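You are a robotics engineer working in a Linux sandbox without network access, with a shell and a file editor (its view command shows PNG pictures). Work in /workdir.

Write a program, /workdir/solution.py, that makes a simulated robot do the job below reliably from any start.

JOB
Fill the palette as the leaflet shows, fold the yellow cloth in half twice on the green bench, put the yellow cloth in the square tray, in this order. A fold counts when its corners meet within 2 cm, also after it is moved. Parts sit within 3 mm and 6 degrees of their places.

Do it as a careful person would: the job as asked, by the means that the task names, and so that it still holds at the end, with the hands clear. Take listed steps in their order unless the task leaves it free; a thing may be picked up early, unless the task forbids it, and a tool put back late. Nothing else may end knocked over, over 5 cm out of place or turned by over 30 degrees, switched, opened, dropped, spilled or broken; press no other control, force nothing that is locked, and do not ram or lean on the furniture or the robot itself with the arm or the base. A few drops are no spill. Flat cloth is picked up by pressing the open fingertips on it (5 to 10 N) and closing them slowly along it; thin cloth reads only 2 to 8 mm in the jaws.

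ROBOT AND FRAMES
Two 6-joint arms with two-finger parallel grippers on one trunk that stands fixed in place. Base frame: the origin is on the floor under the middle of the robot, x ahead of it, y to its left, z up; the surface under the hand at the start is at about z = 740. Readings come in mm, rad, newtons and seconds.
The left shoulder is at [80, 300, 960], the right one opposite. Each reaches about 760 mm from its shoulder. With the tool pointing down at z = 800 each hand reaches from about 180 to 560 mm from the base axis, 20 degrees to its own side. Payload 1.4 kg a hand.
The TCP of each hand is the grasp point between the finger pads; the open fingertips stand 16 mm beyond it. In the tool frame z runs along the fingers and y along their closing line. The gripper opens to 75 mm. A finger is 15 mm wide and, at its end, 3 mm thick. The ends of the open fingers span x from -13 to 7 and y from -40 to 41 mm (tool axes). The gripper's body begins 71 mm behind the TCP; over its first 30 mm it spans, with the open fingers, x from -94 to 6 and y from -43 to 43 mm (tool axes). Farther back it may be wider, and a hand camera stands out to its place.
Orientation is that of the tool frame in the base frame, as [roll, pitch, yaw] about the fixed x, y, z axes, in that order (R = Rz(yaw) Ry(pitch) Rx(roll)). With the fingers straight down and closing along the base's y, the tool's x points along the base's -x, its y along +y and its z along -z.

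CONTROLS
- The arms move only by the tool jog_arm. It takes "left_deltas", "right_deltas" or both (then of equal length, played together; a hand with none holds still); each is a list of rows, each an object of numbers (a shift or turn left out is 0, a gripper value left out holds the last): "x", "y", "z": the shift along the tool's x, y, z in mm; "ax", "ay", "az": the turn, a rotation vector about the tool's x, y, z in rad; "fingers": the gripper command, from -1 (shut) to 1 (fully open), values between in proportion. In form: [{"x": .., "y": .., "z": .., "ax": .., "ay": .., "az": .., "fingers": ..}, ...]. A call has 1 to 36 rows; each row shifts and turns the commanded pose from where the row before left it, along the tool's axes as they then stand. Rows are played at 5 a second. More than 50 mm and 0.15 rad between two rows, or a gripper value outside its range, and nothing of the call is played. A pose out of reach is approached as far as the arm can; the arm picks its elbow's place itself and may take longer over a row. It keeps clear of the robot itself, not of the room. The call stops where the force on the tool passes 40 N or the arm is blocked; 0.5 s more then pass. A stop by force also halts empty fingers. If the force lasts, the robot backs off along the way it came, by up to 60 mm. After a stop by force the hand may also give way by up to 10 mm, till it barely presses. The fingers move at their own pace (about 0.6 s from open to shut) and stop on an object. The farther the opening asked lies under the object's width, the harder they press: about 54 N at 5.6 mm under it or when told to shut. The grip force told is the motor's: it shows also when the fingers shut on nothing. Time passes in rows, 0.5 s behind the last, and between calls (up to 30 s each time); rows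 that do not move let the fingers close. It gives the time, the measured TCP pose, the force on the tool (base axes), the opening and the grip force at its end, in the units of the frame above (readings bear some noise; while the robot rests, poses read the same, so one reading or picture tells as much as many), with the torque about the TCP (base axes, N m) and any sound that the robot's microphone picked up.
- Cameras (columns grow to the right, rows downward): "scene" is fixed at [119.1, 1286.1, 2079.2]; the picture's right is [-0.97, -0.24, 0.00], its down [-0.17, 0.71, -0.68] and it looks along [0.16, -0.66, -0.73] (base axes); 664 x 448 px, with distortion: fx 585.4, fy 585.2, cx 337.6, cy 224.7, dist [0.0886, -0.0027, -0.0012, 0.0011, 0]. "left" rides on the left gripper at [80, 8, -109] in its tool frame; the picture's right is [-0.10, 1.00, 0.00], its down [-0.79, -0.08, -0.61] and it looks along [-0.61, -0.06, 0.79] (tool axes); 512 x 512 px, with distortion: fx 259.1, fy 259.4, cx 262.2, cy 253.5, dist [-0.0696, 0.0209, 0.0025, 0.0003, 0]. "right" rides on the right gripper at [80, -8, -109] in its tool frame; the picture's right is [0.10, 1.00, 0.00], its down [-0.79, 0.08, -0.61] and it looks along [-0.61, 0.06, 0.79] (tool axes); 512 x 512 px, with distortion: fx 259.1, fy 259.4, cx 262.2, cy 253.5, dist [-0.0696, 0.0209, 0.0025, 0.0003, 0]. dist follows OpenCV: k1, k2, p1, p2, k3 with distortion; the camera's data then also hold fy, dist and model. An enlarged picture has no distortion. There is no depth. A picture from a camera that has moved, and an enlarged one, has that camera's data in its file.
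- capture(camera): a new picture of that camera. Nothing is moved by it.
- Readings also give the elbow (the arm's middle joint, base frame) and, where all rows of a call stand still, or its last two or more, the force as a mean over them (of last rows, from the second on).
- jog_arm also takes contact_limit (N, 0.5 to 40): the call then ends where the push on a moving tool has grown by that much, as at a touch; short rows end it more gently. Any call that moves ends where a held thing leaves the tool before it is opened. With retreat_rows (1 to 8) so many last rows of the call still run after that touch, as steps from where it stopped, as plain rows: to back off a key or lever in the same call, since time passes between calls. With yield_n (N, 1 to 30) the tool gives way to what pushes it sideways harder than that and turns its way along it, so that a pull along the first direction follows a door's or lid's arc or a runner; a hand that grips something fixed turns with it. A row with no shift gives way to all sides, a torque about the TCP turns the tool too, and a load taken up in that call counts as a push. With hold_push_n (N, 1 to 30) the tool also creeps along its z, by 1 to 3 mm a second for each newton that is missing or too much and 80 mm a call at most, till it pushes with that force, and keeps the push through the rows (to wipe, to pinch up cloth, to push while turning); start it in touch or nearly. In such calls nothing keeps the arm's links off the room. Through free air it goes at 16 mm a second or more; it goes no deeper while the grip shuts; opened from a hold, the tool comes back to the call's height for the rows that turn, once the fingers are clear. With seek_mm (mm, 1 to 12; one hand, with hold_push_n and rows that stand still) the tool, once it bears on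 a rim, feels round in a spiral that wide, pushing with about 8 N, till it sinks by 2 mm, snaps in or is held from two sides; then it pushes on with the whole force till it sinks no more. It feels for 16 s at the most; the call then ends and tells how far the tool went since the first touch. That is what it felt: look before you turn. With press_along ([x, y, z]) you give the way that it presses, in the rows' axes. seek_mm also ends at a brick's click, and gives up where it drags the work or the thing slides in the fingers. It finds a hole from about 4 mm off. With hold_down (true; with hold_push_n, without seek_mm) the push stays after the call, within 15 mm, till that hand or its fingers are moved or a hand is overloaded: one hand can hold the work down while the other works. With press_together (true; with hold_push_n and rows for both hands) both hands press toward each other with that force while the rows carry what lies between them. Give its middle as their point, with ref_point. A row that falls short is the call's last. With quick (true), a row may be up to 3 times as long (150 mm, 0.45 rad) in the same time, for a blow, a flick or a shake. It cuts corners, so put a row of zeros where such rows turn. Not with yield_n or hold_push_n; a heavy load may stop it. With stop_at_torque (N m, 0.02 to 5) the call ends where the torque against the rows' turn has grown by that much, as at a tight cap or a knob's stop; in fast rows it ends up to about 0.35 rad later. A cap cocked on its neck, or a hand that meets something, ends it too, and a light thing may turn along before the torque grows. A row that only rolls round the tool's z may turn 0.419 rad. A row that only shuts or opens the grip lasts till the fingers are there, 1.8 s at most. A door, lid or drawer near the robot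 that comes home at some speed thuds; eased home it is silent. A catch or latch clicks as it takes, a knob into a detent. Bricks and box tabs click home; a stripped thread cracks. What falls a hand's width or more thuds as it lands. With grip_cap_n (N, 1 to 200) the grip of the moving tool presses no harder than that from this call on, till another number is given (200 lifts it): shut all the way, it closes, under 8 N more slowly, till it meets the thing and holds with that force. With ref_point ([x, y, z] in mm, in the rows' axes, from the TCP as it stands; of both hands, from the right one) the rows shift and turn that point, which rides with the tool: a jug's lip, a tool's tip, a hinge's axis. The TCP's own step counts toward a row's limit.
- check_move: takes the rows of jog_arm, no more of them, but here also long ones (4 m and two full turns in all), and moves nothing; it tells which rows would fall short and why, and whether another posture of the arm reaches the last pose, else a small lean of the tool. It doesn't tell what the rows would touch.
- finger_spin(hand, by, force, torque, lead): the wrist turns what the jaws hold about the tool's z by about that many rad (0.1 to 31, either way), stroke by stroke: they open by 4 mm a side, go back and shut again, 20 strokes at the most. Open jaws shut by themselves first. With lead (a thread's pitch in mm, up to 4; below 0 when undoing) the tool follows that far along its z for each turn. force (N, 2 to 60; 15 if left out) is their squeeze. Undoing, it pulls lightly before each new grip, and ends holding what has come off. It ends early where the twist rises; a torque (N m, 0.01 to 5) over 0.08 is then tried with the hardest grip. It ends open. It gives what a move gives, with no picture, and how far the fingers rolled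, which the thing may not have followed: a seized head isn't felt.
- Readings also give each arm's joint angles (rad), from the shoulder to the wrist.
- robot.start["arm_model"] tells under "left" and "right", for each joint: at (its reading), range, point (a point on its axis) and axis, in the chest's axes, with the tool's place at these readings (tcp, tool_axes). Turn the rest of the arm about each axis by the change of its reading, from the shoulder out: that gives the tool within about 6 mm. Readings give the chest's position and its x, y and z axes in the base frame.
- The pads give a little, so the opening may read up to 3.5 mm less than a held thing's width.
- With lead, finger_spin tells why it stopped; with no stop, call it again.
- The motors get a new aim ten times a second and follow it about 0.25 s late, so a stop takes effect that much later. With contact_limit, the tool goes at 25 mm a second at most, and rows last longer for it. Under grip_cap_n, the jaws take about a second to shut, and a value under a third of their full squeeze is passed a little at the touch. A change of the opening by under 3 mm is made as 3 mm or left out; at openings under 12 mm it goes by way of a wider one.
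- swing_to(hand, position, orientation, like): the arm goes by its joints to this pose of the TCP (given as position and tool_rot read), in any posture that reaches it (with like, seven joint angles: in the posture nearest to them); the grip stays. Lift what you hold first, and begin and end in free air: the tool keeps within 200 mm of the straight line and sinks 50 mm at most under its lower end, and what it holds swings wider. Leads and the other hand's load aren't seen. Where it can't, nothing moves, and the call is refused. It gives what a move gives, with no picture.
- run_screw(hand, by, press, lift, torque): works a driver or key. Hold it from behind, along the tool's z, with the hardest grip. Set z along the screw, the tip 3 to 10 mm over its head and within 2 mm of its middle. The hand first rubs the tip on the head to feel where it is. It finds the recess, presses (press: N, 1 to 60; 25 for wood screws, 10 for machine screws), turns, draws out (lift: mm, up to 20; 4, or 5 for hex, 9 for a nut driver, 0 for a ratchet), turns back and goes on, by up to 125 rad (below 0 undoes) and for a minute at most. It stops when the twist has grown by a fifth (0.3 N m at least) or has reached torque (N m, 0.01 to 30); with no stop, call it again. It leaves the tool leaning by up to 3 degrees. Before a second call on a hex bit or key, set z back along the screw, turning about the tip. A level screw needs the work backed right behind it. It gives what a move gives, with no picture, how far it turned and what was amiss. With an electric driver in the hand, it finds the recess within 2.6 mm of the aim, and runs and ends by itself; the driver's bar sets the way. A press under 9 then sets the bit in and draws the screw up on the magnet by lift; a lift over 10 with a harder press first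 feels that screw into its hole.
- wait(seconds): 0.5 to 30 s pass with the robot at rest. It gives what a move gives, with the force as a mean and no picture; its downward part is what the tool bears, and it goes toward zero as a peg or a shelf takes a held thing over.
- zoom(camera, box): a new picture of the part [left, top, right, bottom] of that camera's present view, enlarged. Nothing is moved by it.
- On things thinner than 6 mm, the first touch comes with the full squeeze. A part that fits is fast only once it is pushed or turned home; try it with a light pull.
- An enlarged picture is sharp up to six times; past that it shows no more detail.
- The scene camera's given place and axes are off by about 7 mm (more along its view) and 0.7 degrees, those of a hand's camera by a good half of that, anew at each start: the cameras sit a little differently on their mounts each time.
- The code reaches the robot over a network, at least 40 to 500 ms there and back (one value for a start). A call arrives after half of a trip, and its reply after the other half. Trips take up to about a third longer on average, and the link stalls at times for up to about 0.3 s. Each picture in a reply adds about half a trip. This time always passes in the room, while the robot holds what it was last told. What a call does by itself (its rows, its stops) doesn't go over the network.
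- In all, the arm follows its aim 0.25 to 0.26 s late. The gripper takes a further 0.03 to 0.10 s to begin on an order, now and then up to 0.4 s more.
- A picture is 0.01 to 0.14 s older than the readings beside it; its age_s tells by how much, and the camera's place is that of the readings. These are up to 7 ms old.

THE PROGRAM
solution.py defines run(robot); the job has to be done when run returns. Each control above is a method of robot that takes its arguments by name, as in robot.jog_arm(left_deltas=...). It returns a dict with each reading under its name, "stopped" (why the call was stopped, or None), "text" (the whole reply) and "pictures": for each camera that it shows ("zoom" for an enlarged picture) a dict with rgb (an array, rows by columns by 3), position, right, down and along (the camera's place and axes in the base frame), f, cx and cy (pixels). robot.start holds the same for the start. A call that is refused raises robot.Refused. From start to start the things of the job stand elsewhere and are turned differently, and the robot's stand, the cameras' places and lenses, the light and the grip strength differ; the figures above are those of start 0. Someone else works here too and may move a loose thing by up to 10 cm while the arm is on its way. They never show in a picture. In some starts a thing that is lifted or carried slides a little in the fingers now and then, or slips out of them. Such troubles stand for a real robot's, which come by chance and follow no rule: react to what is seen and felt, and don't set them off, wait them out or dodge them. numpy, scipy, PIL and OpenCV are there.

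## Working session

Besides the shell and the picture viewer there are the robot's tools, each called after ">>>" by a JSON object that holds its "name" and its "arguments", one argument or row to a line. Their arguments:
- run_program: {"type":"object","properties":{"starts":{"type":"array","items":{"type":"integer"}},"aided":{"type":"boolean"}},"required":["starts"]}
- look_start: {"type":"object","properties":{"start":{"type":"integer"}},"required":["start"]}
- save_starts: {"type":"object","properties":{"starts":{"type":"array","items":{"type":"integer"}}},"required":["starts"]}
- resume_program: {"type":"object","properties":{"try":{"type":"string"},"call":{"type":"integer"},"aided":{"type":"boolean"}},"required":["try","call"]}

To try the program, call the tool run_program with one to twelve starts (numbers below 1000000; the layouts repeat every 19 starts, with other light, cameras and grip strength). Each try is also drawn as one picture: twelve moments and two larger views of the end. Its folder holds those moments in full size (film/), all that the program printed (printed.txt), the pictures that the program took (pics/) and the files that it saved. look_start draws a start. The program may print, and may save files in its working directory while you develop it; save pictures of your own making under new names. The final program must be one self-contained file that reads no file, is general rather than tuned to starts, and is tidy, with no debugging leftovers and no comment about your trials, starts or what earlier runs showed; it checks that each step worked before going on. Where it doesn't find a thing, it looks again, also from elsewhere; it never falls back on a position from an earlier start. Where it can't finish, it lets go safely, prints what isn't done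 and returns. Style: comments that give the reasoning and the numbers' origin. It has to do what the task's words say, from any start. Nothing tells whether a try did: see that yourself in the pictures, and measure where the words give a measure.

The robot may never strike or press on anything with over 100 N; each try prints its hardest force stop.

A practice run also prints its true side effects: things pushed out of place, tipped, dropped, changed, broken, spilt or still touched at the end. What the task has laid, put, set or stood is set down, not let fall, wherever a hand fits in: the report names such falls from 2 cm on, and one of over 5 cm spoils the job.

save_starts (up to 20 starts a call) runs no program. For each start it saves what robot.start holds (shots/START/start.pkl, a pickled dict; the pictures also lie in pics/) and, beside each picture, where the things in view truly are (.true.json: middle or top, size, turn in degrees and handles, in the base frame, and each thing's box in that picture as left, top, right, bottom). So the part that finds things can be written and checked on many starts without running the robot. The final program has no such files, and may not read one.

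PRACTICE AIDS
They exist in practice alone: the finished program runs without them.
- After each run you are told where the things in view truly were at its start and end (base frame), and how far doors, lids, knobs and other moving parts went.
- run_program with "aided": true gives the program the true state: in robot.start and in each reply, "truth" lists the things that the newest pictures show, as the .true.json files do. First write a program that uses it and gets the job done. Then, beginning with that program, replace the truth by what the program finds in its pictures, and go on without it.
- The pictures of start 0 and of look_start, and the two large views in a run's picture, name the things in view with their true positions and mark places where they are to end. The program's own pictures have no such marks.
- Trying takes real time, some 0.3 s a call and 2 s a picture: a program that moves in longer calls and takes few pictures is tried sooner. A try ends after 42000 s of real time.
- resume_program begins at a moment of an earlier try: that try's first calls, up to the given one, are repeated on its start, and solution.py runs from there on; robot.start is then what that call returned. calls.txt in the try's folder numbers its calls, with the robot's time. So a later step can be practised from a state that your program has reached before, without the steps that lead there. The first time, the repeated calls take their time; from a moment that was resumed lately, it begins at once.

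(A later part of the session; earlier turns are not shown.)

View /workdir/v/a.png

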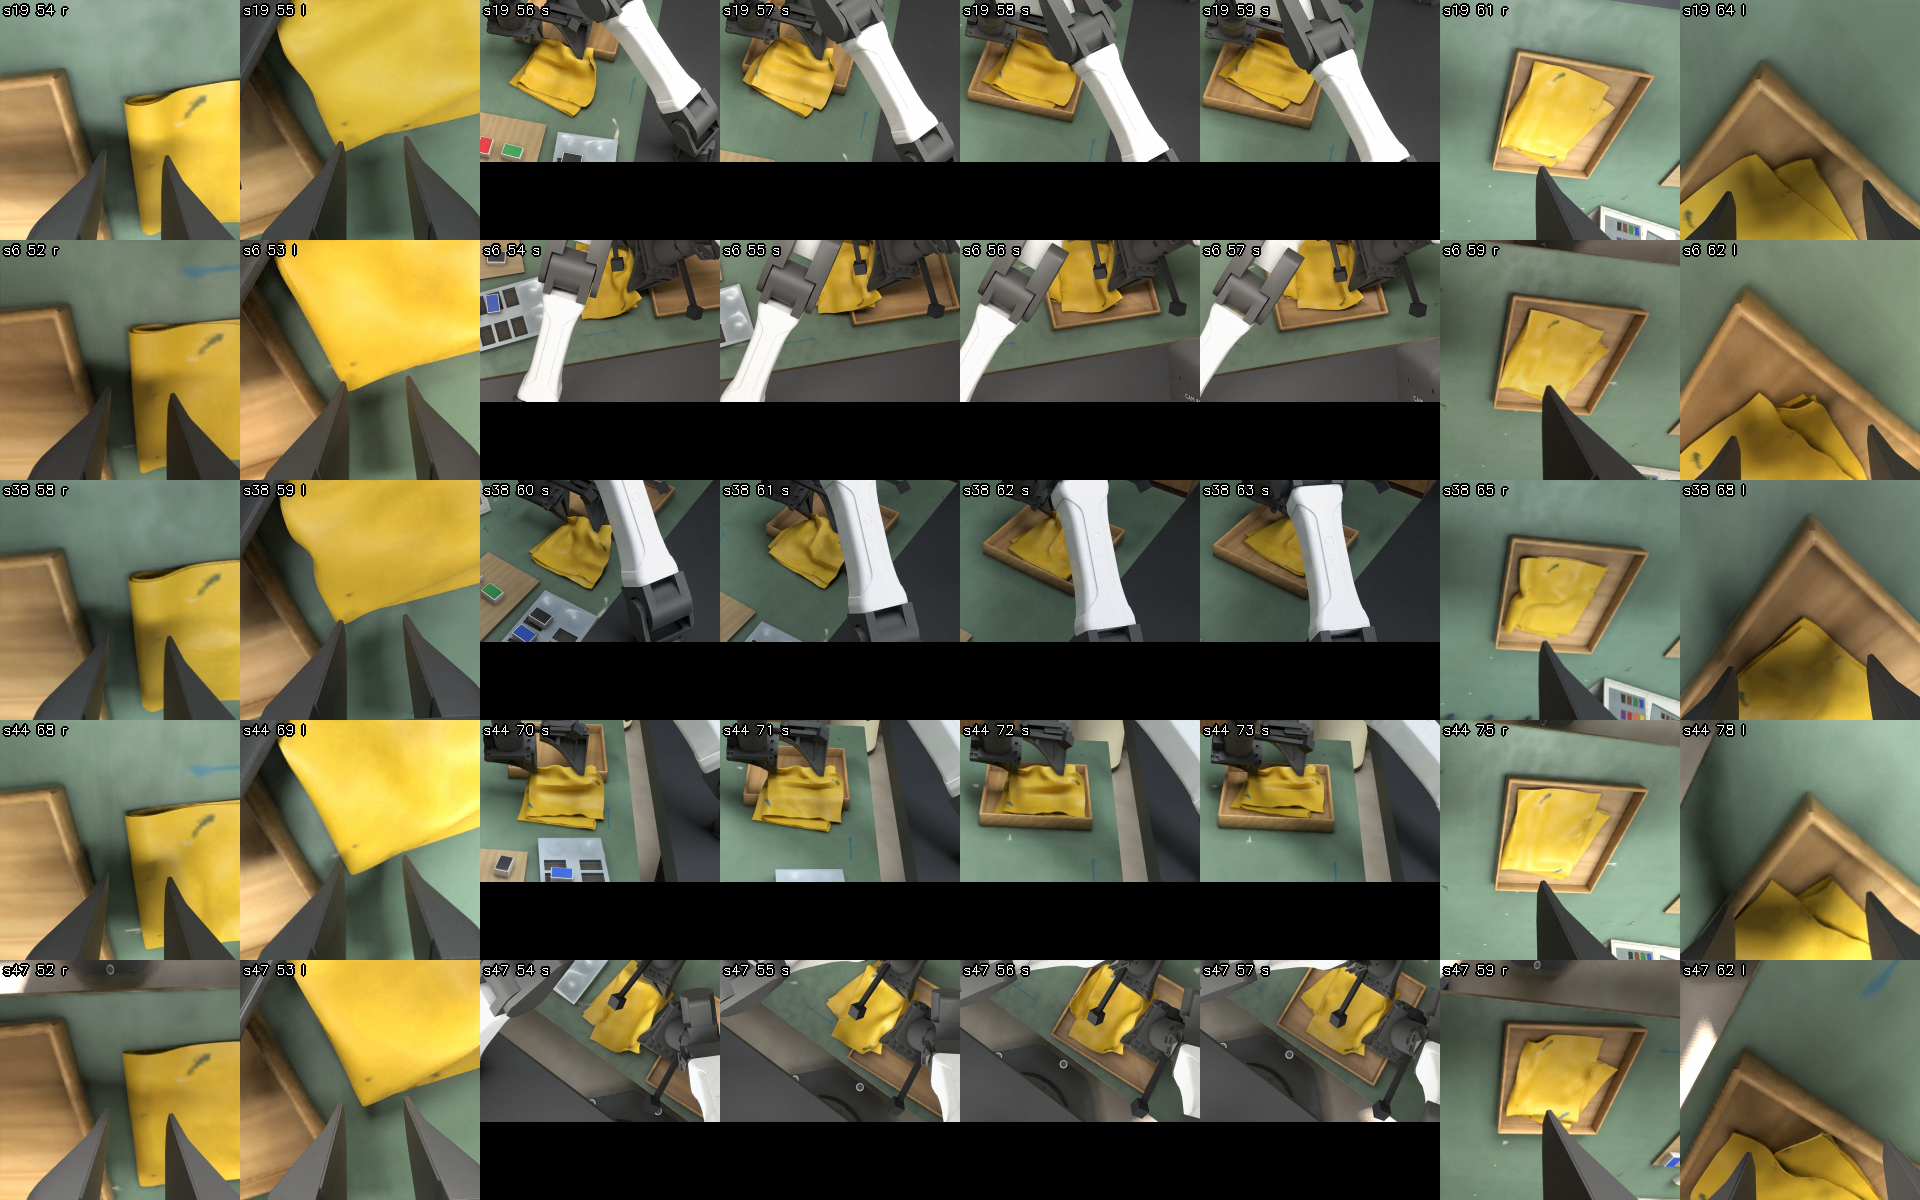

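```bash
cd /workdir; cp -r src src_053; wc -l src/*.py; cat exp/e35.py; cat exp/common.py
```

```text
   357 src/10_base.py
   163 src/20_view.py
   246 src/30_calib.py
   239 src/35_bench.py
   225 src/40_pans.py
   319 src/45_fill.py
    49 src/50_tray.py
   235 src/60_clothsee.py
   654 src/70_fold.py
  2487 total
ORDER=[19,6,9,2,10,21,25,14,28,38,44,47]; N=ORDER.index(START) if START in ORDER and 'N' not in os.environ else int(os.environ.get('N',0))
DEV_BITE=[36,40][N//2%2]; DEV_ALONG=26; DEV_FLAP2=8; DEV_H2=14; DEV_PITCH=0.8
DEV_SPAN=132; DEV_SHORT_R=44; DEV_BITE4=[40,34][N//4%2]
DEV_WAY=[[(0.03,36),(0.12,52)],[(0.5,55)],[(0.85,48)],[(0.94,40),(1,26)]]
def DEV_STEP(arm,layers): return [1.0,2.0][N%2] if TAG[0]=='fold2' and arm.side>0 else 2.0
def DEV_SHAKE(): return N%3==2
def second(F): return F.fold_again()
NL,NR=level(0.75*np.pi),level(1.25*np.pi)
def attempt(F,now):
    rig=F.rig; L,R=rig.arms; I=lambda D:np.round(D).astype(int).tolist()
    TAG[0]='round%d'%ROUND[0]; ROUND[0]+=1; F.holds={}
    see(F,F.place if F.cloth is None else F.cloth.middle if F.folded else F.place)
    if F.folded:
        TAG[0]='open%d'%ROUND[0]; F.open_up(); print('open',end=' ')
        if F.in_tray: F.make_room(); F.in_tray=False
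        return
    F.misses+=1
    if not F.spread(): print('spread',end=' '); return
    F.misses=0; F.folded=True
    TAG[0]='pat'; F.pat_border(); report('PAT'); TAG[0]='check1'
    g=[F.gap_at(F.corners[a],o,[0.2]) for a,o in ((L,NL),(R,NR))]
    c=see(F,at_height([F.hem+80,F.place[1]],BENCH)); D=report('FOLD1'); print('fold1',I(D[:2]),I(np.minimum(g,99)),c.lies_as(SIDE,SIDE/2),*now())
    if D[1]>32: return
    TAG[0]='fold2'; low=F.fold_again(); TAG[0]='stack'; D=report('FOLD2'); g=F.gap_at(low,NL,hidden=[low]); print('  fold2',I(D[-1]),I(min(g,99)),*now())
    if 16<D[-1]<32:
        F.smooth(L,low,NL); D=report('PAT2'); g=F.gap_at(low,NL,hidden=[low]); print('  pat',I(D[-1]),I(min(g,99)))
    c=see(F,low+[75,-75,0])
    if D[-1]>34: return
    TAG[0]='tray'; F.put_in_tray(); D=report('TRAY'); TAG[0]='intray'; rig.move(R,parked(R))
    c=see(F,F.tray[:3,3]); rig.move(R,parked(R)); g=F.gap_at(c.frame()[3],NL,(0.2,-0.05)); print('  tray',I(D[-1]),I(min(g,99)),*now())
    if D[-1]>20: return
    F.move_tray(F.tray_home,20,0.2); print('HOME',I(report('HOME')[-1])); return True
def main(rig,pal):
    LIMIT[:]=[rig.robot.time+3000,8,time.time()-T0+2500]; F=Folder(rig,pal); now=lambda:('call',rig.robot.calls,round(time.time()-T0))
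    TAG[0]='room'; F.make_room(); dev_clear(F)
    while time.time()-T0<2100:
        try:
            if attempt(F,now): return
        except Disturbed as e:
            trouble(e); print('!'+str(e)[:30],end=' '); F.put_down()
def dev_clear(F):
    "carries pans that lie in the cloth's place onto the palette"
    rig=F.rig; a=rig.left; k=0
    for n,t in list(TRUTH.items()):
        if 'paint' not in n or t['centre'][1]>F.place[1]+SIDE/2+32 or F.bench.grid.sample(F.bench.to_cloth,np.array([t['centre']]))[0]<1 or t['centre'][1]>F.palette[1,3]-112 and t['centre'][1]>F.place[1]+SIDE/2+20: continue
        p=np.array(t['centre'],float); T=stance(F.bench,a,at_height(p,max(744,t['foot_top_z'][1]-12)),t['yaw']*DEG)
        if T is None: continue
        rig.move(a,above(a,BENCH+70),above(a,BENCH+70,T),shifted(T,UP*25),opening=42); rig.play({a:[T]},step=15); rig.fingers([a],0)
        rig.play({a:[above(a,BENCH+70),leaning(a,apply(F.palette,[-60+45*(k%3),25-50*(k//3),0])*[1,1,0]+UP*(BENCH+70),0),leaning(a,apply(F.palette,[-60+45*(k%3),25-50*(k//3),0])*[1,1,0]+UP*(BENCH+24),0)]}); rig.fingers([a],45); k+=1
    rig.move(a,above(a)); note('cleared',k)
def stack(): 
    C=own(); return at_height(C.mean(0),BENCH)
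def views(F,arm,p):
    rig=F.rig
    for yaw,lean in ((0.3,0.0),(-1.3,0.35)):
        T=camera_on(arm,hand_down(yaw,lean),p,190,(0,-0.35)); T=above(arm,BENCH+60,T)
        if F.bench.allows(arm,T,BENCH+40,0.04): rig.move(arm,T,opening=JAW); rig.look(arm,p,150)
IDX=[]
_report=report
def report(tag):
    C=own()
    if tag=='  back':
        o=np.argsort(C[:,2]); h,t=sorted(o[:2],key=lambda i:-C[i,1]),sorted(o[2:],key=lambda i:-C[i,1]); IDX[:]=[h[0],t[0],t[1],h[1]]
    if not IDX or TAG[0].startswith('round'): return _report(tag)
    C=C[IDX]; t=TRUTH['yellow cloth']; D=sorted(norm(C[i]-C[j]) for i in range(4) for j in range(i)); I=lambda v:np.round(v).astype(int).tolist()
    if D[-1]>200: note(tag,'L1',I(C[0]),'2-1',I(C[1]-C[0]),'| L4',I(C[3]),'3-4',I(C[2]-C[3]),'d',I([norm(C[1]-C[0]),norm(C[2]-C[3])]),'top',t['top_z'],'log',len(LOG))
    else: note(tag,'L1',I(C[0]),'2',I(C[1]-C[0]),'3',I(C[2]-C[0]),'4',I(C[3]-C[0]),'max',I(D[-1]),'top',t['top_z'],'log',len(LOG))
    return D
def inspect(F,arm,p,outward):
    rig=F.rig
    for lean in (0.32,0.05):
        for turn in (0,0.3,-0.3,0.6,-0.6):
            T=above(arm,BENCH+50,camera_on(arm,hand_down(heading(-outward)+turn,lean),p,190,(0,-0.35)))
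            if F.bench.allows(arm,T,BENCH+40,0.04): rig.move(arm,T,opening=JAW); rig.look(arm,p,170); break
def trouble(e): note('TROUBLE',e,[(f.name,f.lineno) for f in traceback.extract_tb(e.__traceback__)][1:])
ROUND=[0]
def spread_and_fold(F,mid,rounds):
    for _ in range(rounds):
        TAG[0]='round%d'%ROUND[0]; ROUND[0]+=1
        try:
            see(F,mid); mid=F.place; F.holds={}
            if F.spread(): return True
        except Disturbed as e:
            trouble(e); F.put_down(); mid=F.cloth.middle
def DEV_HELD(arm): return apply(inverse(arm.pose),own()[IDX][2:]).round().astype(int).tolist()
def DEV_SCENE(rig,p): scene_at(rig,p+[75,-50,0],280)
```

```bash
cd /workdir; sed -n 1,420p src/70_fold.py
```

```text
# ------------------------------------------------------------------ spreading and folding the cloth

PRESS = 7.0   # N, within the 5 to 10 that flat cloth needs
BEYOND = 6.0  # the outer finger stands on the bench this far beyond the cloth, and ploughs its rim into the jaws
ASIDE = 25.0  # an edge is held this far from its corner
FLAP = {"left": 29.0, "right": 23.0}  # so much cloth lies ahead of the jaws once it has unrolled from them
STAGGER = 4.0  # the top layer is laid this far to the left, for in the second fold it has the shorter way
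LAYER = 1.0   # the cloth's thickness under a finger
ONE_LAYER = 2.85  # a loop of one layer reads 1.6 to 2.8 mm in the jaws
PARTINGS = np.array([level(angle) for angle in np.pi / 2 + 0.15 * np.arange(-8, 9)])
# More lean toward the other hand, and lean away from the robot.
EASINGS = sorted(((lean, out) for lean in np.arange(-5, 8) / 10 for out in np.arange(10) / 10), key=lambda easing: abs(easing[0]) + easing[1])


def extents(arm, T):
    """How far a hand, its wrist and its shoulder reach toward the other arm's side, for each of the PARTINGS."""
    wrist = apply(arm.read_of(T), -WRIST_TO_TCP)
    along = arm.side * np.vstack([apply(T, hand_points(42)), wrist, arm.base]) @ PARTINGS.T
    along[-2:] -= 75  # with a gap of 35 mm, the wrists stay 10 mm farther apart than the robot demands
    return -along.min(0)


class Hold:
    """Where the fingertips are to stand at an end of the cloth, and along which heading the jaws close there."""

    def __init__(self, end, turn):
        """At a flat corner they plough the edge that leaves its diagonal at `turn`; anything else they take from both sides."""
        self.end = end
        self.lean = self.floor = None  # the hand's lean, and the fingertips' height as read on the bench
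        if end.flat:
            self.opening, self.aside, self.across, self.along = 36.0, ASIDE, heading(end.inward) - turn, level(heading(end.inward) + turn)
        else:
            self.opening, self.aside, self.across, self.along = 44.0, 13.0, heading(end.inward) + np.pi / 2, end.inward
        self.tips = end.point + self.along * self.aside + level(self.across) * (self.opening / 2 - BEYOND) * end.flat

    def moved_by(self, view):
        """How far from its place a picture from close by shows the end; None if it isn't there."""
        end = self.end
        last = outermost(view, end.point + UP * end.height, -end.inward, 32)
        if last is not None and not end.flat:
            places = yellow_near(view, last, 36) - last
            aside = places[places @ end.inward < 17] @ level(self.across)
            last = last + level(self.across) * (aside.min() + aside.max()) / 2
            self.opening = np.clip(np.ptp(aside) + 14, 34, 56)
        return None if last is None else at_height(last - end.point, 0)


class Folder:
    """Spreads the cloth between palette and tray, folds it twice and lays it in the tray."""

    def __init__(self, rig, palette):
        self.rig, self.palette, self.chance = rig, palette, np.random.default_rng(0)
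        self.bench = self.tray = self.tray_home = self.cloth = None
        self.place = None  # the middle of the spread cloth
        self.hem = None    # the x of the folded cloth's near edge
        self.line = None   # the y midway between the hands that hold it
        self.holds = {}
        self.used = []     # places where the jaws have just let go of the cloth
        self.far_next = False
        self.folded = self.in_tray = False  # well or not
        self.misses = 0    # rounds of spreading since the cloth last lay open

    # ---- making room

    def look_round(self):
        self.bench = survey(self.rig, self.palette)
        self.tray = find_tray(self.bench.views)
        note('tray', self.tray[:3, 3], round(heading(self.tray[:3, 0]), 2), 'true', TRUTH['square tray']['centre'], TRUTH['square tray']['yaw'], 'log', len(LOG))  #dev

    def move_tray(self, goal, within, turn):
        """Slides the tray till it is seen to stand near a pose; it may swivel in the jaws on its way."""
        for _ in range(5):
            miss = inverse(goal) @ self.tray
            left_over = wrap(4 * heading(miss[:3, 0])) / 4
            if norm(miss[:3, 3]) < within and abs(left_over) < turn:
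                return
            note('slide to', goal[:3, 3], round(heading(goal[:3, 0]), 2))  #dev
            try:
                slide_tray(self.rig, self.bench, self.tray, pose(goal[:3, 3], rot_z(-left_over) @ self.tray[:3, :3]))
            except Disturbed:
                note('TROUBLE slide', traceback.format_exc()[-200:])  #dev
                self.put_down()
            self.look_round()
        raise Disturbed("the tray doesn't go where it is wanted")

    def make_room(self):
        """Chooses where the cloth is to lie, and slides the tray to the right of that place."""
        self.look_round()
        bench, points = self.bench, Bench.grid.points(BENCH)
        if self.place is None:
            self.tray_home = self.tray
            self.hem = max(bench.near + 35, 285)  # nearer than that, a hand's camera meets the robot
            x, y = points[..., 0], points[..., 1]
            off_tray = np.abs(apply(inverse(self.tray), points)[..., :2]).max(2) > TRAY_HALF + 25
            board = ndimage.binary_opening(bench.wood & off_tray & (bench.to_cloth > 12), iterations=4)
            left_end = y[(bench.palette | board) & (x > 240) & (x < self.hem + SIDE) & (y > 0)].min(initial=400)
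            middle = min(left_end - SIDE / 2 - 10, 65)
            # Where the leaflet stands close, the open cloth has to lie nearer than the folded one.
            far = bench.far[abs(y[:, 0] - middle) < SIDE / 2].min()
            self.place = np.array([np.clip(far - SIDE - 10, max(bench.near + 35, 245), self.hem) + SIDE / 2, middle, BENCH])
        # The tray's middle stays 50 mm from the bench's end, which pictures show up to 15 mm too far out.
        aside = max(bench.right_end + 65, min(self.place[1] - SIDE / 2 - 75 - TRAY_HALF, self.tray[1, 3]))
        note('room', self.place, 'end', round(bench.right_end))  #dev
        self.move_tray(pose([self.hem + 86, aside, TRAY_FLOOR]), 22, 0.14)

    # ---- taking hold

    def ways_to(self, arm, hold):
        """The poses, each with its cost, in which the fingers come down on a hold beside the palette and the tray."""
        ways = []
        for turn in (0, 0.2, -0.2) if hold.end.flat else (0, 0.3, -0.3, 0.6, -0.6, 0.9, -0.9):
            for cost, T in stances(self.bench, arm, hold.tips, hold.across + turn):
                fingers = apply(T, finger_points(hold.opening))
                on_palette = within(*apply(inverse(self.palette), fingers).T[:2], np.add(PALETTE_HALF, 3))
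                on_wall = abs(np.abs(apply(inverse(self.tray), fingers)[:, :2]).max(1) - TRAY_HALF + 3) < 8
                if not (on_palette | on_wall).any():
                    ways.append((cost + 0.9 * abs(turn), T))
        return ways

    def grips_for(self, holds):
        """The cheapest stances ({arm: pose}) for holds ({arm: Hold}) that leave a gap between the hands, or None."""
        arms, costs, poses = self.rig.arms, [], []
        tips = [holds[arm].tips if arm in holds else tips_of(arm.pose) for arm in arms]
        for arm in arms:
            # Each hand has to face the other one, or the edge between them twists.
            line = unit(tips[1] - tips[0]) * arm.side
            ways = [(cost, T) for cost, T in self.ways_to(arm, holds[arm]) if level(yaw_of(T)) @ line > -0.2] if arm in holds else [(0, arm.pose)]
            costs.append([cost for cost, _ in ways])
            poses.append([T for _, T in ways])
        if not all(poses):
            return None
        reach = [np.array([extents(arm, T) for T in each]) for arm, each in zip(arms, poses)]
        cost = np.add.outer(*costs)
        cost[(reach[0][:, None] + reach[1][None]).min(2) > -35] = np.inf
        best = np.unravel_index(cost.argmin(), cost.shape)
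        return {arm: each[index] for arm, each, index in zip(arms, poses, best) if arm in holds} if cost[best] < np.inf else None

    def pairs(self):
        """Pairs of ends, the likeliest neighbouring corners first: (holds, 1 if the cloth lies on the robot's side of them, else -1)."""
        cloth, pairs = self.cloth, []
        ends = cloth.ends()
        for left, right in ((a, b) for a in ends for b in ends if a.point[1] > b.point[1] + 60):
            line = right.point - left.point
            beyond = np.mean((cloth.points - left.point) @ np.cross(UP, line) > 0)
            # Neighbours are at most a side apart, and have most of the cloth on one side of their line.
            cost = 3.5 * max(0, min(beyond, 1 - beyond) - 0.2) + 4 * (norm(line) > SIDE + 25) - norm(line) / 180
            cost += 1.2 * max(0, abs(heading(line) + np.pi / 2) - 0.4)
            # A pleat or twist that was held only falls out when the cloth hangs from its other ends.
            cost += sum(0.9 * any(norm(end.point - point) < 70 for point in self.used) - end.merit for end in (left, right))
            cost += 0.2 * min(self.misses, 3) * self.chance.normal()  # the same choice might lead to the same heap again
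            way = 1 if beyond < 0.5 else -1
            # Laid down away from the robot, the cloth turns its untouched corners to the hands.
            pairs.append((cost - 0.25 * way, {self.rig.left: Hold(left, way * np.pi / 4), self.rig.right: Hold(right, -way * np.pi / 4)}, way))
        return [pair[1:] for pair in sorted(pairs, key=lambda pair: pair[0])]

    def catch(self, arm, T, hold):
        """Pinches an end of the cloth, after a close look at it, till the jaws hold it."""
        rig = self.rig
        for _ in range(3):
            rig.move(arm, above(arm, BENCH + 40, T), opening=hold.opening)
            moved = hold.moved_by(rig.look(arm, hold.end.point, 140))
            note('  sight', arm.name, hold.end.flat, hold.end.point, moved, 'true', min(own() - hold.end.point, key=norm), 'log', len(LOG) - 1)  #dev
            if moved is None:
                self.used.append(hold.end.point)
                raise Disturbed("the cloth isn't where it was")
            hold.tips, hold.end.point = hold.tips + moved, hold.end.point + moved
            T = (self.grips_for({arm: hold}) or {arm: eased(arm, shifted(T, moved))})[arm]
            if norm(rot_vector(T[:3, :3].T @ arm.pose[:3, :3])) > 0.2:
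                rig.move(arm, above(arm, BENCH + 40, T))
            pinch(rig, arm, T, hold.opening, PRESS)
            slid, w0 = tips_of(arm.pose) - tips_of(T), arm.width  #dev
            hold.floor, hold.aside = tips_of(arm.pose)[2], (tips_of(arm.pose) - hold.end.point) @ hold.along
            rig.play({arm: [above(arm, BENCH + 22, arm.pose)]}, step=10)
            note('  pinch', arm.name, 'slid', slid, 'w', w0, arm.width, 'lean', round(np.arccos(-T[2, 2]), 2), 'yaw', round(yaw_of(T) / DEG), 'held', min(apply(inverse(arm.pose), own()), key=norm))  #dev
            if arm.width > 1.2:
                hold.lean = np.arcsin(T[:3, 2] @ level(yaw_of(T)))
                self.holds[arm] = hold
                return
            rig.fingers([arm], 30, 2)
            rig.move(arm, above(arm, BENCH + 40, arm.pose), step=15)
            hold.tips, hold.opening = hold.tips + (level(hold.across) if hold.end.flat else hold.end.inward) * 3, hold.opening + 6
        raise Disturbed("the jaws don't catch the cloth")

    def take(self, holds):
        """Brings the hands in from their own sides and takes the holds, the doubtful one first; tells whether they get at them."""
        grips = self.grips_for(holds)
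        if grips is None:
            return False
        note('TAKE', [(a.name, bool(h.end.flat), round(float(h.end.merit), 1), int(norm(own() - h.end.point).argmin()), round(norm(own() - h.end.point).min())) for a, h in holds.items()])  #dev
        wide = {arm: arm.within_reach(shifted(T, [0, arm.side * 50, 110])) for arm, T in grips.items()}
        self.rig.move_both({arm: [above(arm), wide[arm], above(arm, BENCH + 70, T)] for arm, T in grips.items()}, opening=40)
        for arm in sorted(grips, key=lambda arm: holds[arm].end.flat):
            self.catch(arm, grips[arm], holds[arm])
        return True

    def let_go(self, arms, opening=30):
        self.rig.fingers(arms, opening, 2)
        self.rig.move_both({arm: [above(arm, tips_of(arm.pose)[2] + 45, arm.pose)] for arm in arms}, step=20)

    def put_down(self):
        """After a mishap: lowers what the hands still hold onto the middle of the bench, and lets go of it."""
        rig = self.rig
        holding = [arm for arm in rig.arms if arm.opening == 0 and arm.width > 0.3 and tips_of(arm.pose)[2] > BENCH + 60]
        if holding:
            half = np.clip(self.span() / 2, 120, 135) if len(holding) == 2 else 0
            if len(holding) == 1:
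                rig.fingers([rig.other(holding[0])], 30, 2)
                step_aside(rig, rig.other(holding[0]), 150)
            rig.play({arm: [arm.within_reach(leaning(arm, self.place + [x, arm.side * half, up], -arm.side * (np.pi / 2 if half else 0), 0.03))
                            for x, up in ((-100, 240), (60, 25))] for arm in holding}, step=30)
        rig.fingers(rig.arms, 30, 2)
        for arm in sorted(rig.arms, key=lambda arm: -tips_of(arm.pose)[2]):
            step_aside(rig, arm, 50)

    def span(self):
        return norm(tips_of(self.rig.left.pose) - tips_of(self.rig.right.pose))

    def offset(self):
        """How far the middle of the held edge lies to the left of the point midway between the hands."""
        return sum(arm.side * hold.aside for arm, hold in self.holds.items()) / 2

    def holding(self, arm, tips, along=0.0):
        """A hand's pose with the cloth between it and the other one; the held edge is square to the heading `along`."""
        for more, out in EASINGS:
            T = on_tips(tips, rot_y(-out) @ hand_down(along - arm.side * np.pi / 2, max(self.holds[arm].lean, 0.1) + more))
            if self.bench.allows(arm, T, BENCH + 38, 0.05, 0) and extents(arm, T)[len(PARTINGS) // 2] + arm.side * self.line < -17:
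                return T
        raise Disturbed("the cloth's place is out of reach")

    def carry(self, half, *stations, step=25, **options):
        """Both hands go through stations (x, height over the bench), `half` to each side of the line."""
        self.rig.move_both({arm: [self.holding(arm, np.array([x, self.line + arm.side * half, BENCH + up])) for x, up in stations]
                            for arm in self.rig.arms}, step=step, loaded=True, **options)
        if min(arm.width for arm in self.rig.arms) < 0.3:
            raise Disturbed("the cloth slipped out of a hand")

    def hang(self, x):
        """Lifts the cloth clear of the bench and draws its held edge out; gives half the distance between the hands."""
        rig, holds = self.rig, self.holds.values()
        self.line = self.place[1] - self.offset()
        # Between two flat corners the edge's length is known, and it needn't be pulled taut.
        most = SIDE / 2 + (3 - np.mean([hold.aside for hold in holds])) * all(hold.end.flat for hold in holds)
        half = np.clip(self.span() / 2 - 8, 80, most)
        middle = np.mean([tips_of(arm.pose) for arm in rig.arms], axis=0)
        rig.move_both({arm: [above(arm, BENCH + 70, arm.pose)] for arm in rig.arms}, step=25)
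        self.carry(half, (np.clip(middle[0], 330, 430), 190), (x, SIDE + 5), step=35)
        # The joints give about 1.5 mm a newton, so hands that stay 5 mm behind pull with some 3 N.
        while half - self.span() / 2 < 5.5 and half < most:
            half = min(half + 13, most)
            self.carry(half, (x, SIDE + 5))
        report('  hang'); note('  half', round(self.span() / 2), round(most), [round(h.aside) for h in holds])  #dev
        return min(half, self.span() / 2 + 1)

    # ---- spreading

    def swing(self, half, hem, way, *stations):
        """Swings the hanging cloth down away from the robot (way 1) or toward it, so that it trails out flat behind x = hem."""
        self.carry(half, (hem - way * 30, 310), step=35)
        self.rig.wait(0.5)
        # A hem that touches down steeply or slowly may roll under.
        self.carry(half, *[(hem + way * along, up) for along, up in ((60, 275), *stations)], step=45, quick=True)

    def lay_out(self, half, way):
        """Lays all of the hanging cloth down, and lets go; a far hem is kept within easy reach."""
        hem = self.place[0] - SIDE / 2 if way > 0 else min(self.place[0] + SIDE / 2, 565)
        self.swing(half, hem, way, (190, 150), (250, 65))
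        self.carry(half, (hem + way * 280, 30), step=30)
        report('  laid')  #dev
        self.used = [tips_of(arm.pose) for arm in self.rig.arms]
        self.let_go(self.rig.arms)

    def peel(self, arm, length):
        """Draws the held near corner up and outward, till the edge that showed as `length` has unrolled; takes its other corner."""
        rig, other, start = self.rig, self.rig.other(arm), at_height(tips_of(arm.pose), BENCH)
        out = np.clip(2 * (SIDE - length) - 55, 50, 170)  # a fold rolls half as far as its upper layer goes

        def draw(*stations):
            rig.move(arm, *[arm.within_reach(on_tips(start + [x, arm.side * y, up], hand_down(-arm.side * 1.27, lean)))
                            for x, y, up, lean in stations], step=25)

        draw((10, 0, 70, 0.15))
        for out in (out, min(out + 50, 195)):
            # The last step lets the end of the edge sink back onto the bench.
            draw((35, out, 185, 0.3), (35, out + 40, 115, 0.35))
            guess = at_height(tips_of(arm.pose), BENCH) - [45, arm.side * 200, 0]
            rig.move(other, leaning(other, guess + [50, other.side * 60, 130], 0.0), opening=JAW)
            tips = [tip for tip in tips_in(rig.look(other, guess, 280)) if norm(tip.point - guess) < 110 and tip.inward @ level(arm.side * np.pi / 4) > 0.5]
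            report('  peeled'); note('   guess', guess, [(tip.point, round(tip.doubt, 1)) for tip in tips], 'log', len(LOG) - 1); scene_at(rig, guess + [120, 0, 0], 550)  #dev
            tip = min(tips, key=lambda tip: tip.doubt, default=None)
            # An edge that hangs out in full ends 205 to 235 mm from the hand.
            if tip and (tip.doubt < 1.2 or norm(tip.point - tips_of(arm.pose)) > 205):
                break
        if tip:
            # The holding hand leans away, to make room for the other one.
            rig.move(arm, arm.within_reach(on_tips(tips_of(arm.pose), hand_down(-arm.side * 1.27, 0.6))), step=25)
        if tip is None or not self.take({other: Hold(End(at_height(tip.point, BENCH), tip.inward, 1, tip.doubt < 1.2), arm.side * np.pi / 4)}):
            raise Disturbed("no second corner comes out of the cloth")

    def take_edge(self):
        """If the cloth lies about open, takes its near edge or else its far one by the corners; gives the way to lay it, or None."""
        rig, frame = self.rig, self.cloth.frame()
        if self.cloth.area < 0.58 * SIDE ** 2:
            return None

        def corners_at(*points):
            corners = {arm: self.cloth.corner_near(point, 55) for arm, point in zip(rig.arms, points)}
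            corners = {arm: corner for arm, corner in corners.items() if corner and corner.doubt < 3}
            return corners, corners[rig.right].point - corners[rig.left].point if len(corners) == 2 else unit(points[1] - points[0]) * 250

        def hold(arm, corner, inward, way):
            return Hold(End(corner.point, inward, 1, True, corner.height), way * arm.side * np.pi / 4)

        def take_both(corners, line, way):
            return self.take({arm: hold(arm, corner, level(heading(line) - way * (np.pi / 2 - arm.side * np.pi / 4)), way) for arm, corner in corners.items()})

        (near, line), (far, far_line) = corners_at(frame[3], frame[0]), corners_at(frame[2], frame[1])
        if abs(norm(line) - SIDE) < 20 and take_both(near, line, -1):
            return -1
        # Hung from its far corners, the cloth drops what is turned under at its near ones. The two means take turns.
        self.far_next = not self.far_next
        if self.far_next and norm(far_line) > 255 and take_both(far, far_line, 1):
            return 1
        # One side is rolled under or pleated. The end of that fold looks like a corner, but stands higher and grips thicker.
        for arm in sorted(near, key=lambda arm: near[arm].height + 2 * near[arm].doubt):
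            rig.move(rig.other(arm), above(rig.other(arm)), parked(rig.other(arm)))
            if self.take({arm: hold(arm, near[arm], near[arm].inward, -1)}):
                if arm.width < ONE_LAYER:
                    self.peel(arm, norm(line))
                    return -1
                self.let_go([arm])
        return None

    def spread(self):
        """Hangs the cloth up by two ends. If they are clean corners it is folded, else laid out; tells whether it was folded."""
        way = self.take_edge() or next((way for holds, way in self.pairs()[:8] if self.take(holds)), None)
        if way is None:
            raise Disturbed("the hands can't get at the cloth")
        clean = way < 0 and all(hold.end.flat and arm.width < ONE_LAYER for arm, hold in self.holds.items())
        half = self.hang(self.hem if clean else self.place[0] - 100 * way)
        # An edge that falls short of its length has a pleat in one of the grips.
        if clean and half + np.mean([hold.aside for hold in self.holds.values()]) > SIDE / 2 - 10 and self.fold_once(half):
            return True
        self.lay_out(half, way)
        return False

    # ---- the first fold

    def sight_hem(self, guesses, reach):
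        """The hem's corners ({arm: point}); None if one isn't there."""
        inward = unit(np.subtract(*guesses.values()))
        corners = {arm: self.sight_corner(arm, guess, inward * arm.side, np.cross(inward, UP), reach) for arm, guess in guesses.items()}
        return None if any(corner is None for corner in corners.values()) else corners

    def over_hem(self, corners, half, *stations, step=20):
        """Both hands take their corners through stations (how far these are short of the hem's corners, height over the bench)."""
        left, right = self.rig.arms
        along = heading(corners[left] - corners[right]) - np.pi / 2
        middle = (corners[left] + corners[right]) / 2
        paths = {arm: [self.holding(arm, at_height(middle, hold.floor) + rot_z(along) @ [short + FLAP[arm.name], arm.side * half - self.offset() + STAGGER, up], along)
                       for short, up in stations] for arm, hold in self.holds.items()}
        self.rig.move_both(paths, step=step)
        return {arm: path[-1] for arm, path in paths.items()}

    def lay_hem(self, half):
        """Lays the lower half of the hanging cloth away from the robot, and comes back over it; gives the hem's corners or None."""
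        arms, hem = self.rig.arms, self.hem
        self.swing(half, hem, 1, (160, 155))
        self.carry(half, (hem + 215, 100), (hem + 185, 112), (hem + 148, 110), step=24)
        report('  back')  #dev
        corners = self.sight_hem({arm: np.array([hem + 5, self.place[1] + arm.side * SIDE / 2, BENCH]) for arm in arms}, 60)
        if corners is None:
            return None
        line = corners[arms[0]] - corners[arms[1]]
        if abs(norm(line) - SIDE) > 18 or abs(line[0]) > 55:
            note('  bad hem', line)  #dev
            return None
        # Cloth doesn't slide on cloth, so the fold has to roll to its place while the upper half is still in the air.
        self.over_hem(corners, half, (60, 98), (40, 74))
        report('  near')  #dev
        return self.sight_hem(corners, 36) or corners

    def let_unroll(self, poses, way):
        """Lets go of borders with the fingers pointing ahead, so that their loops open before their rims touch down."""
        rig = self.rig
        poses = {arm: pitched(T, -way, 0.6) for arm, T in poses.items()}
        rig.move_both({arm: [T] for arm, T in poses.items()}, step=12)
        rig.settle(poses, 2, 2)
        report('  over'); note('   tips', [tips_of(arm.pose) for arm in rig.arms], 'floor', [round(self.holds[a].floor) for a in rig.arms])  #dev
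        # The hind finger stands while the jaws open.
        poses = {arm: shifted(T, T[:3, 1] * np.sign(T[:3, 1] @ way) * 18) for arm, T in poses.items()}
        rig.move_both({arm: [T] for arm, T in poses.items()}, step=18, opening=40)
        rig.move_both({arm: [shifted(T, -T[:3, 2] * 30), above(arm, BENCH + 65, shifted(T, -T[:3, 2] * 30))] for arm, T in poses.items()}, step=15)

    def fold_once(self, half):
        """Lays the lower half of the hanging cloth on the bench and the upper half onto it; tells whether it could."""
        rig = self.rig
        TAG[0] = 'fold1'  #dev
        for _ in range(2):
            corners = self.lay_hem(half)
            if corners:
                break
            self.carry(half, (self.hem + 140, 200), (self.hem + 20, SIDE + 20), step=35)
            rig.wait(1.0)
        else:
            return False
        self.let_unroll(self.over_hem(corners, half, (20, 44), (9, 25), (0, 8), step=14), np.cross(UP, unit(corners[rig.left] - corners[rig.right])))
        report('DROPPED')  #dev
        self.corners = corners
        return True

    def pat_border(self):
        """Presses down the ridge that is left behind the top layer's border; the open fingers do two places at once."""
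        rig, arm = self.rig, self.rig.left
        start, end = self.corners[arm], self.corners[rig.right]
        way = unit(start - end)
        far = np.cross(way, UP)
        rig.move(rig.right, above(rig.right), parked(rig.right))
        for site in np.linspace(start - way * 54, end + way * 54, 3):
```

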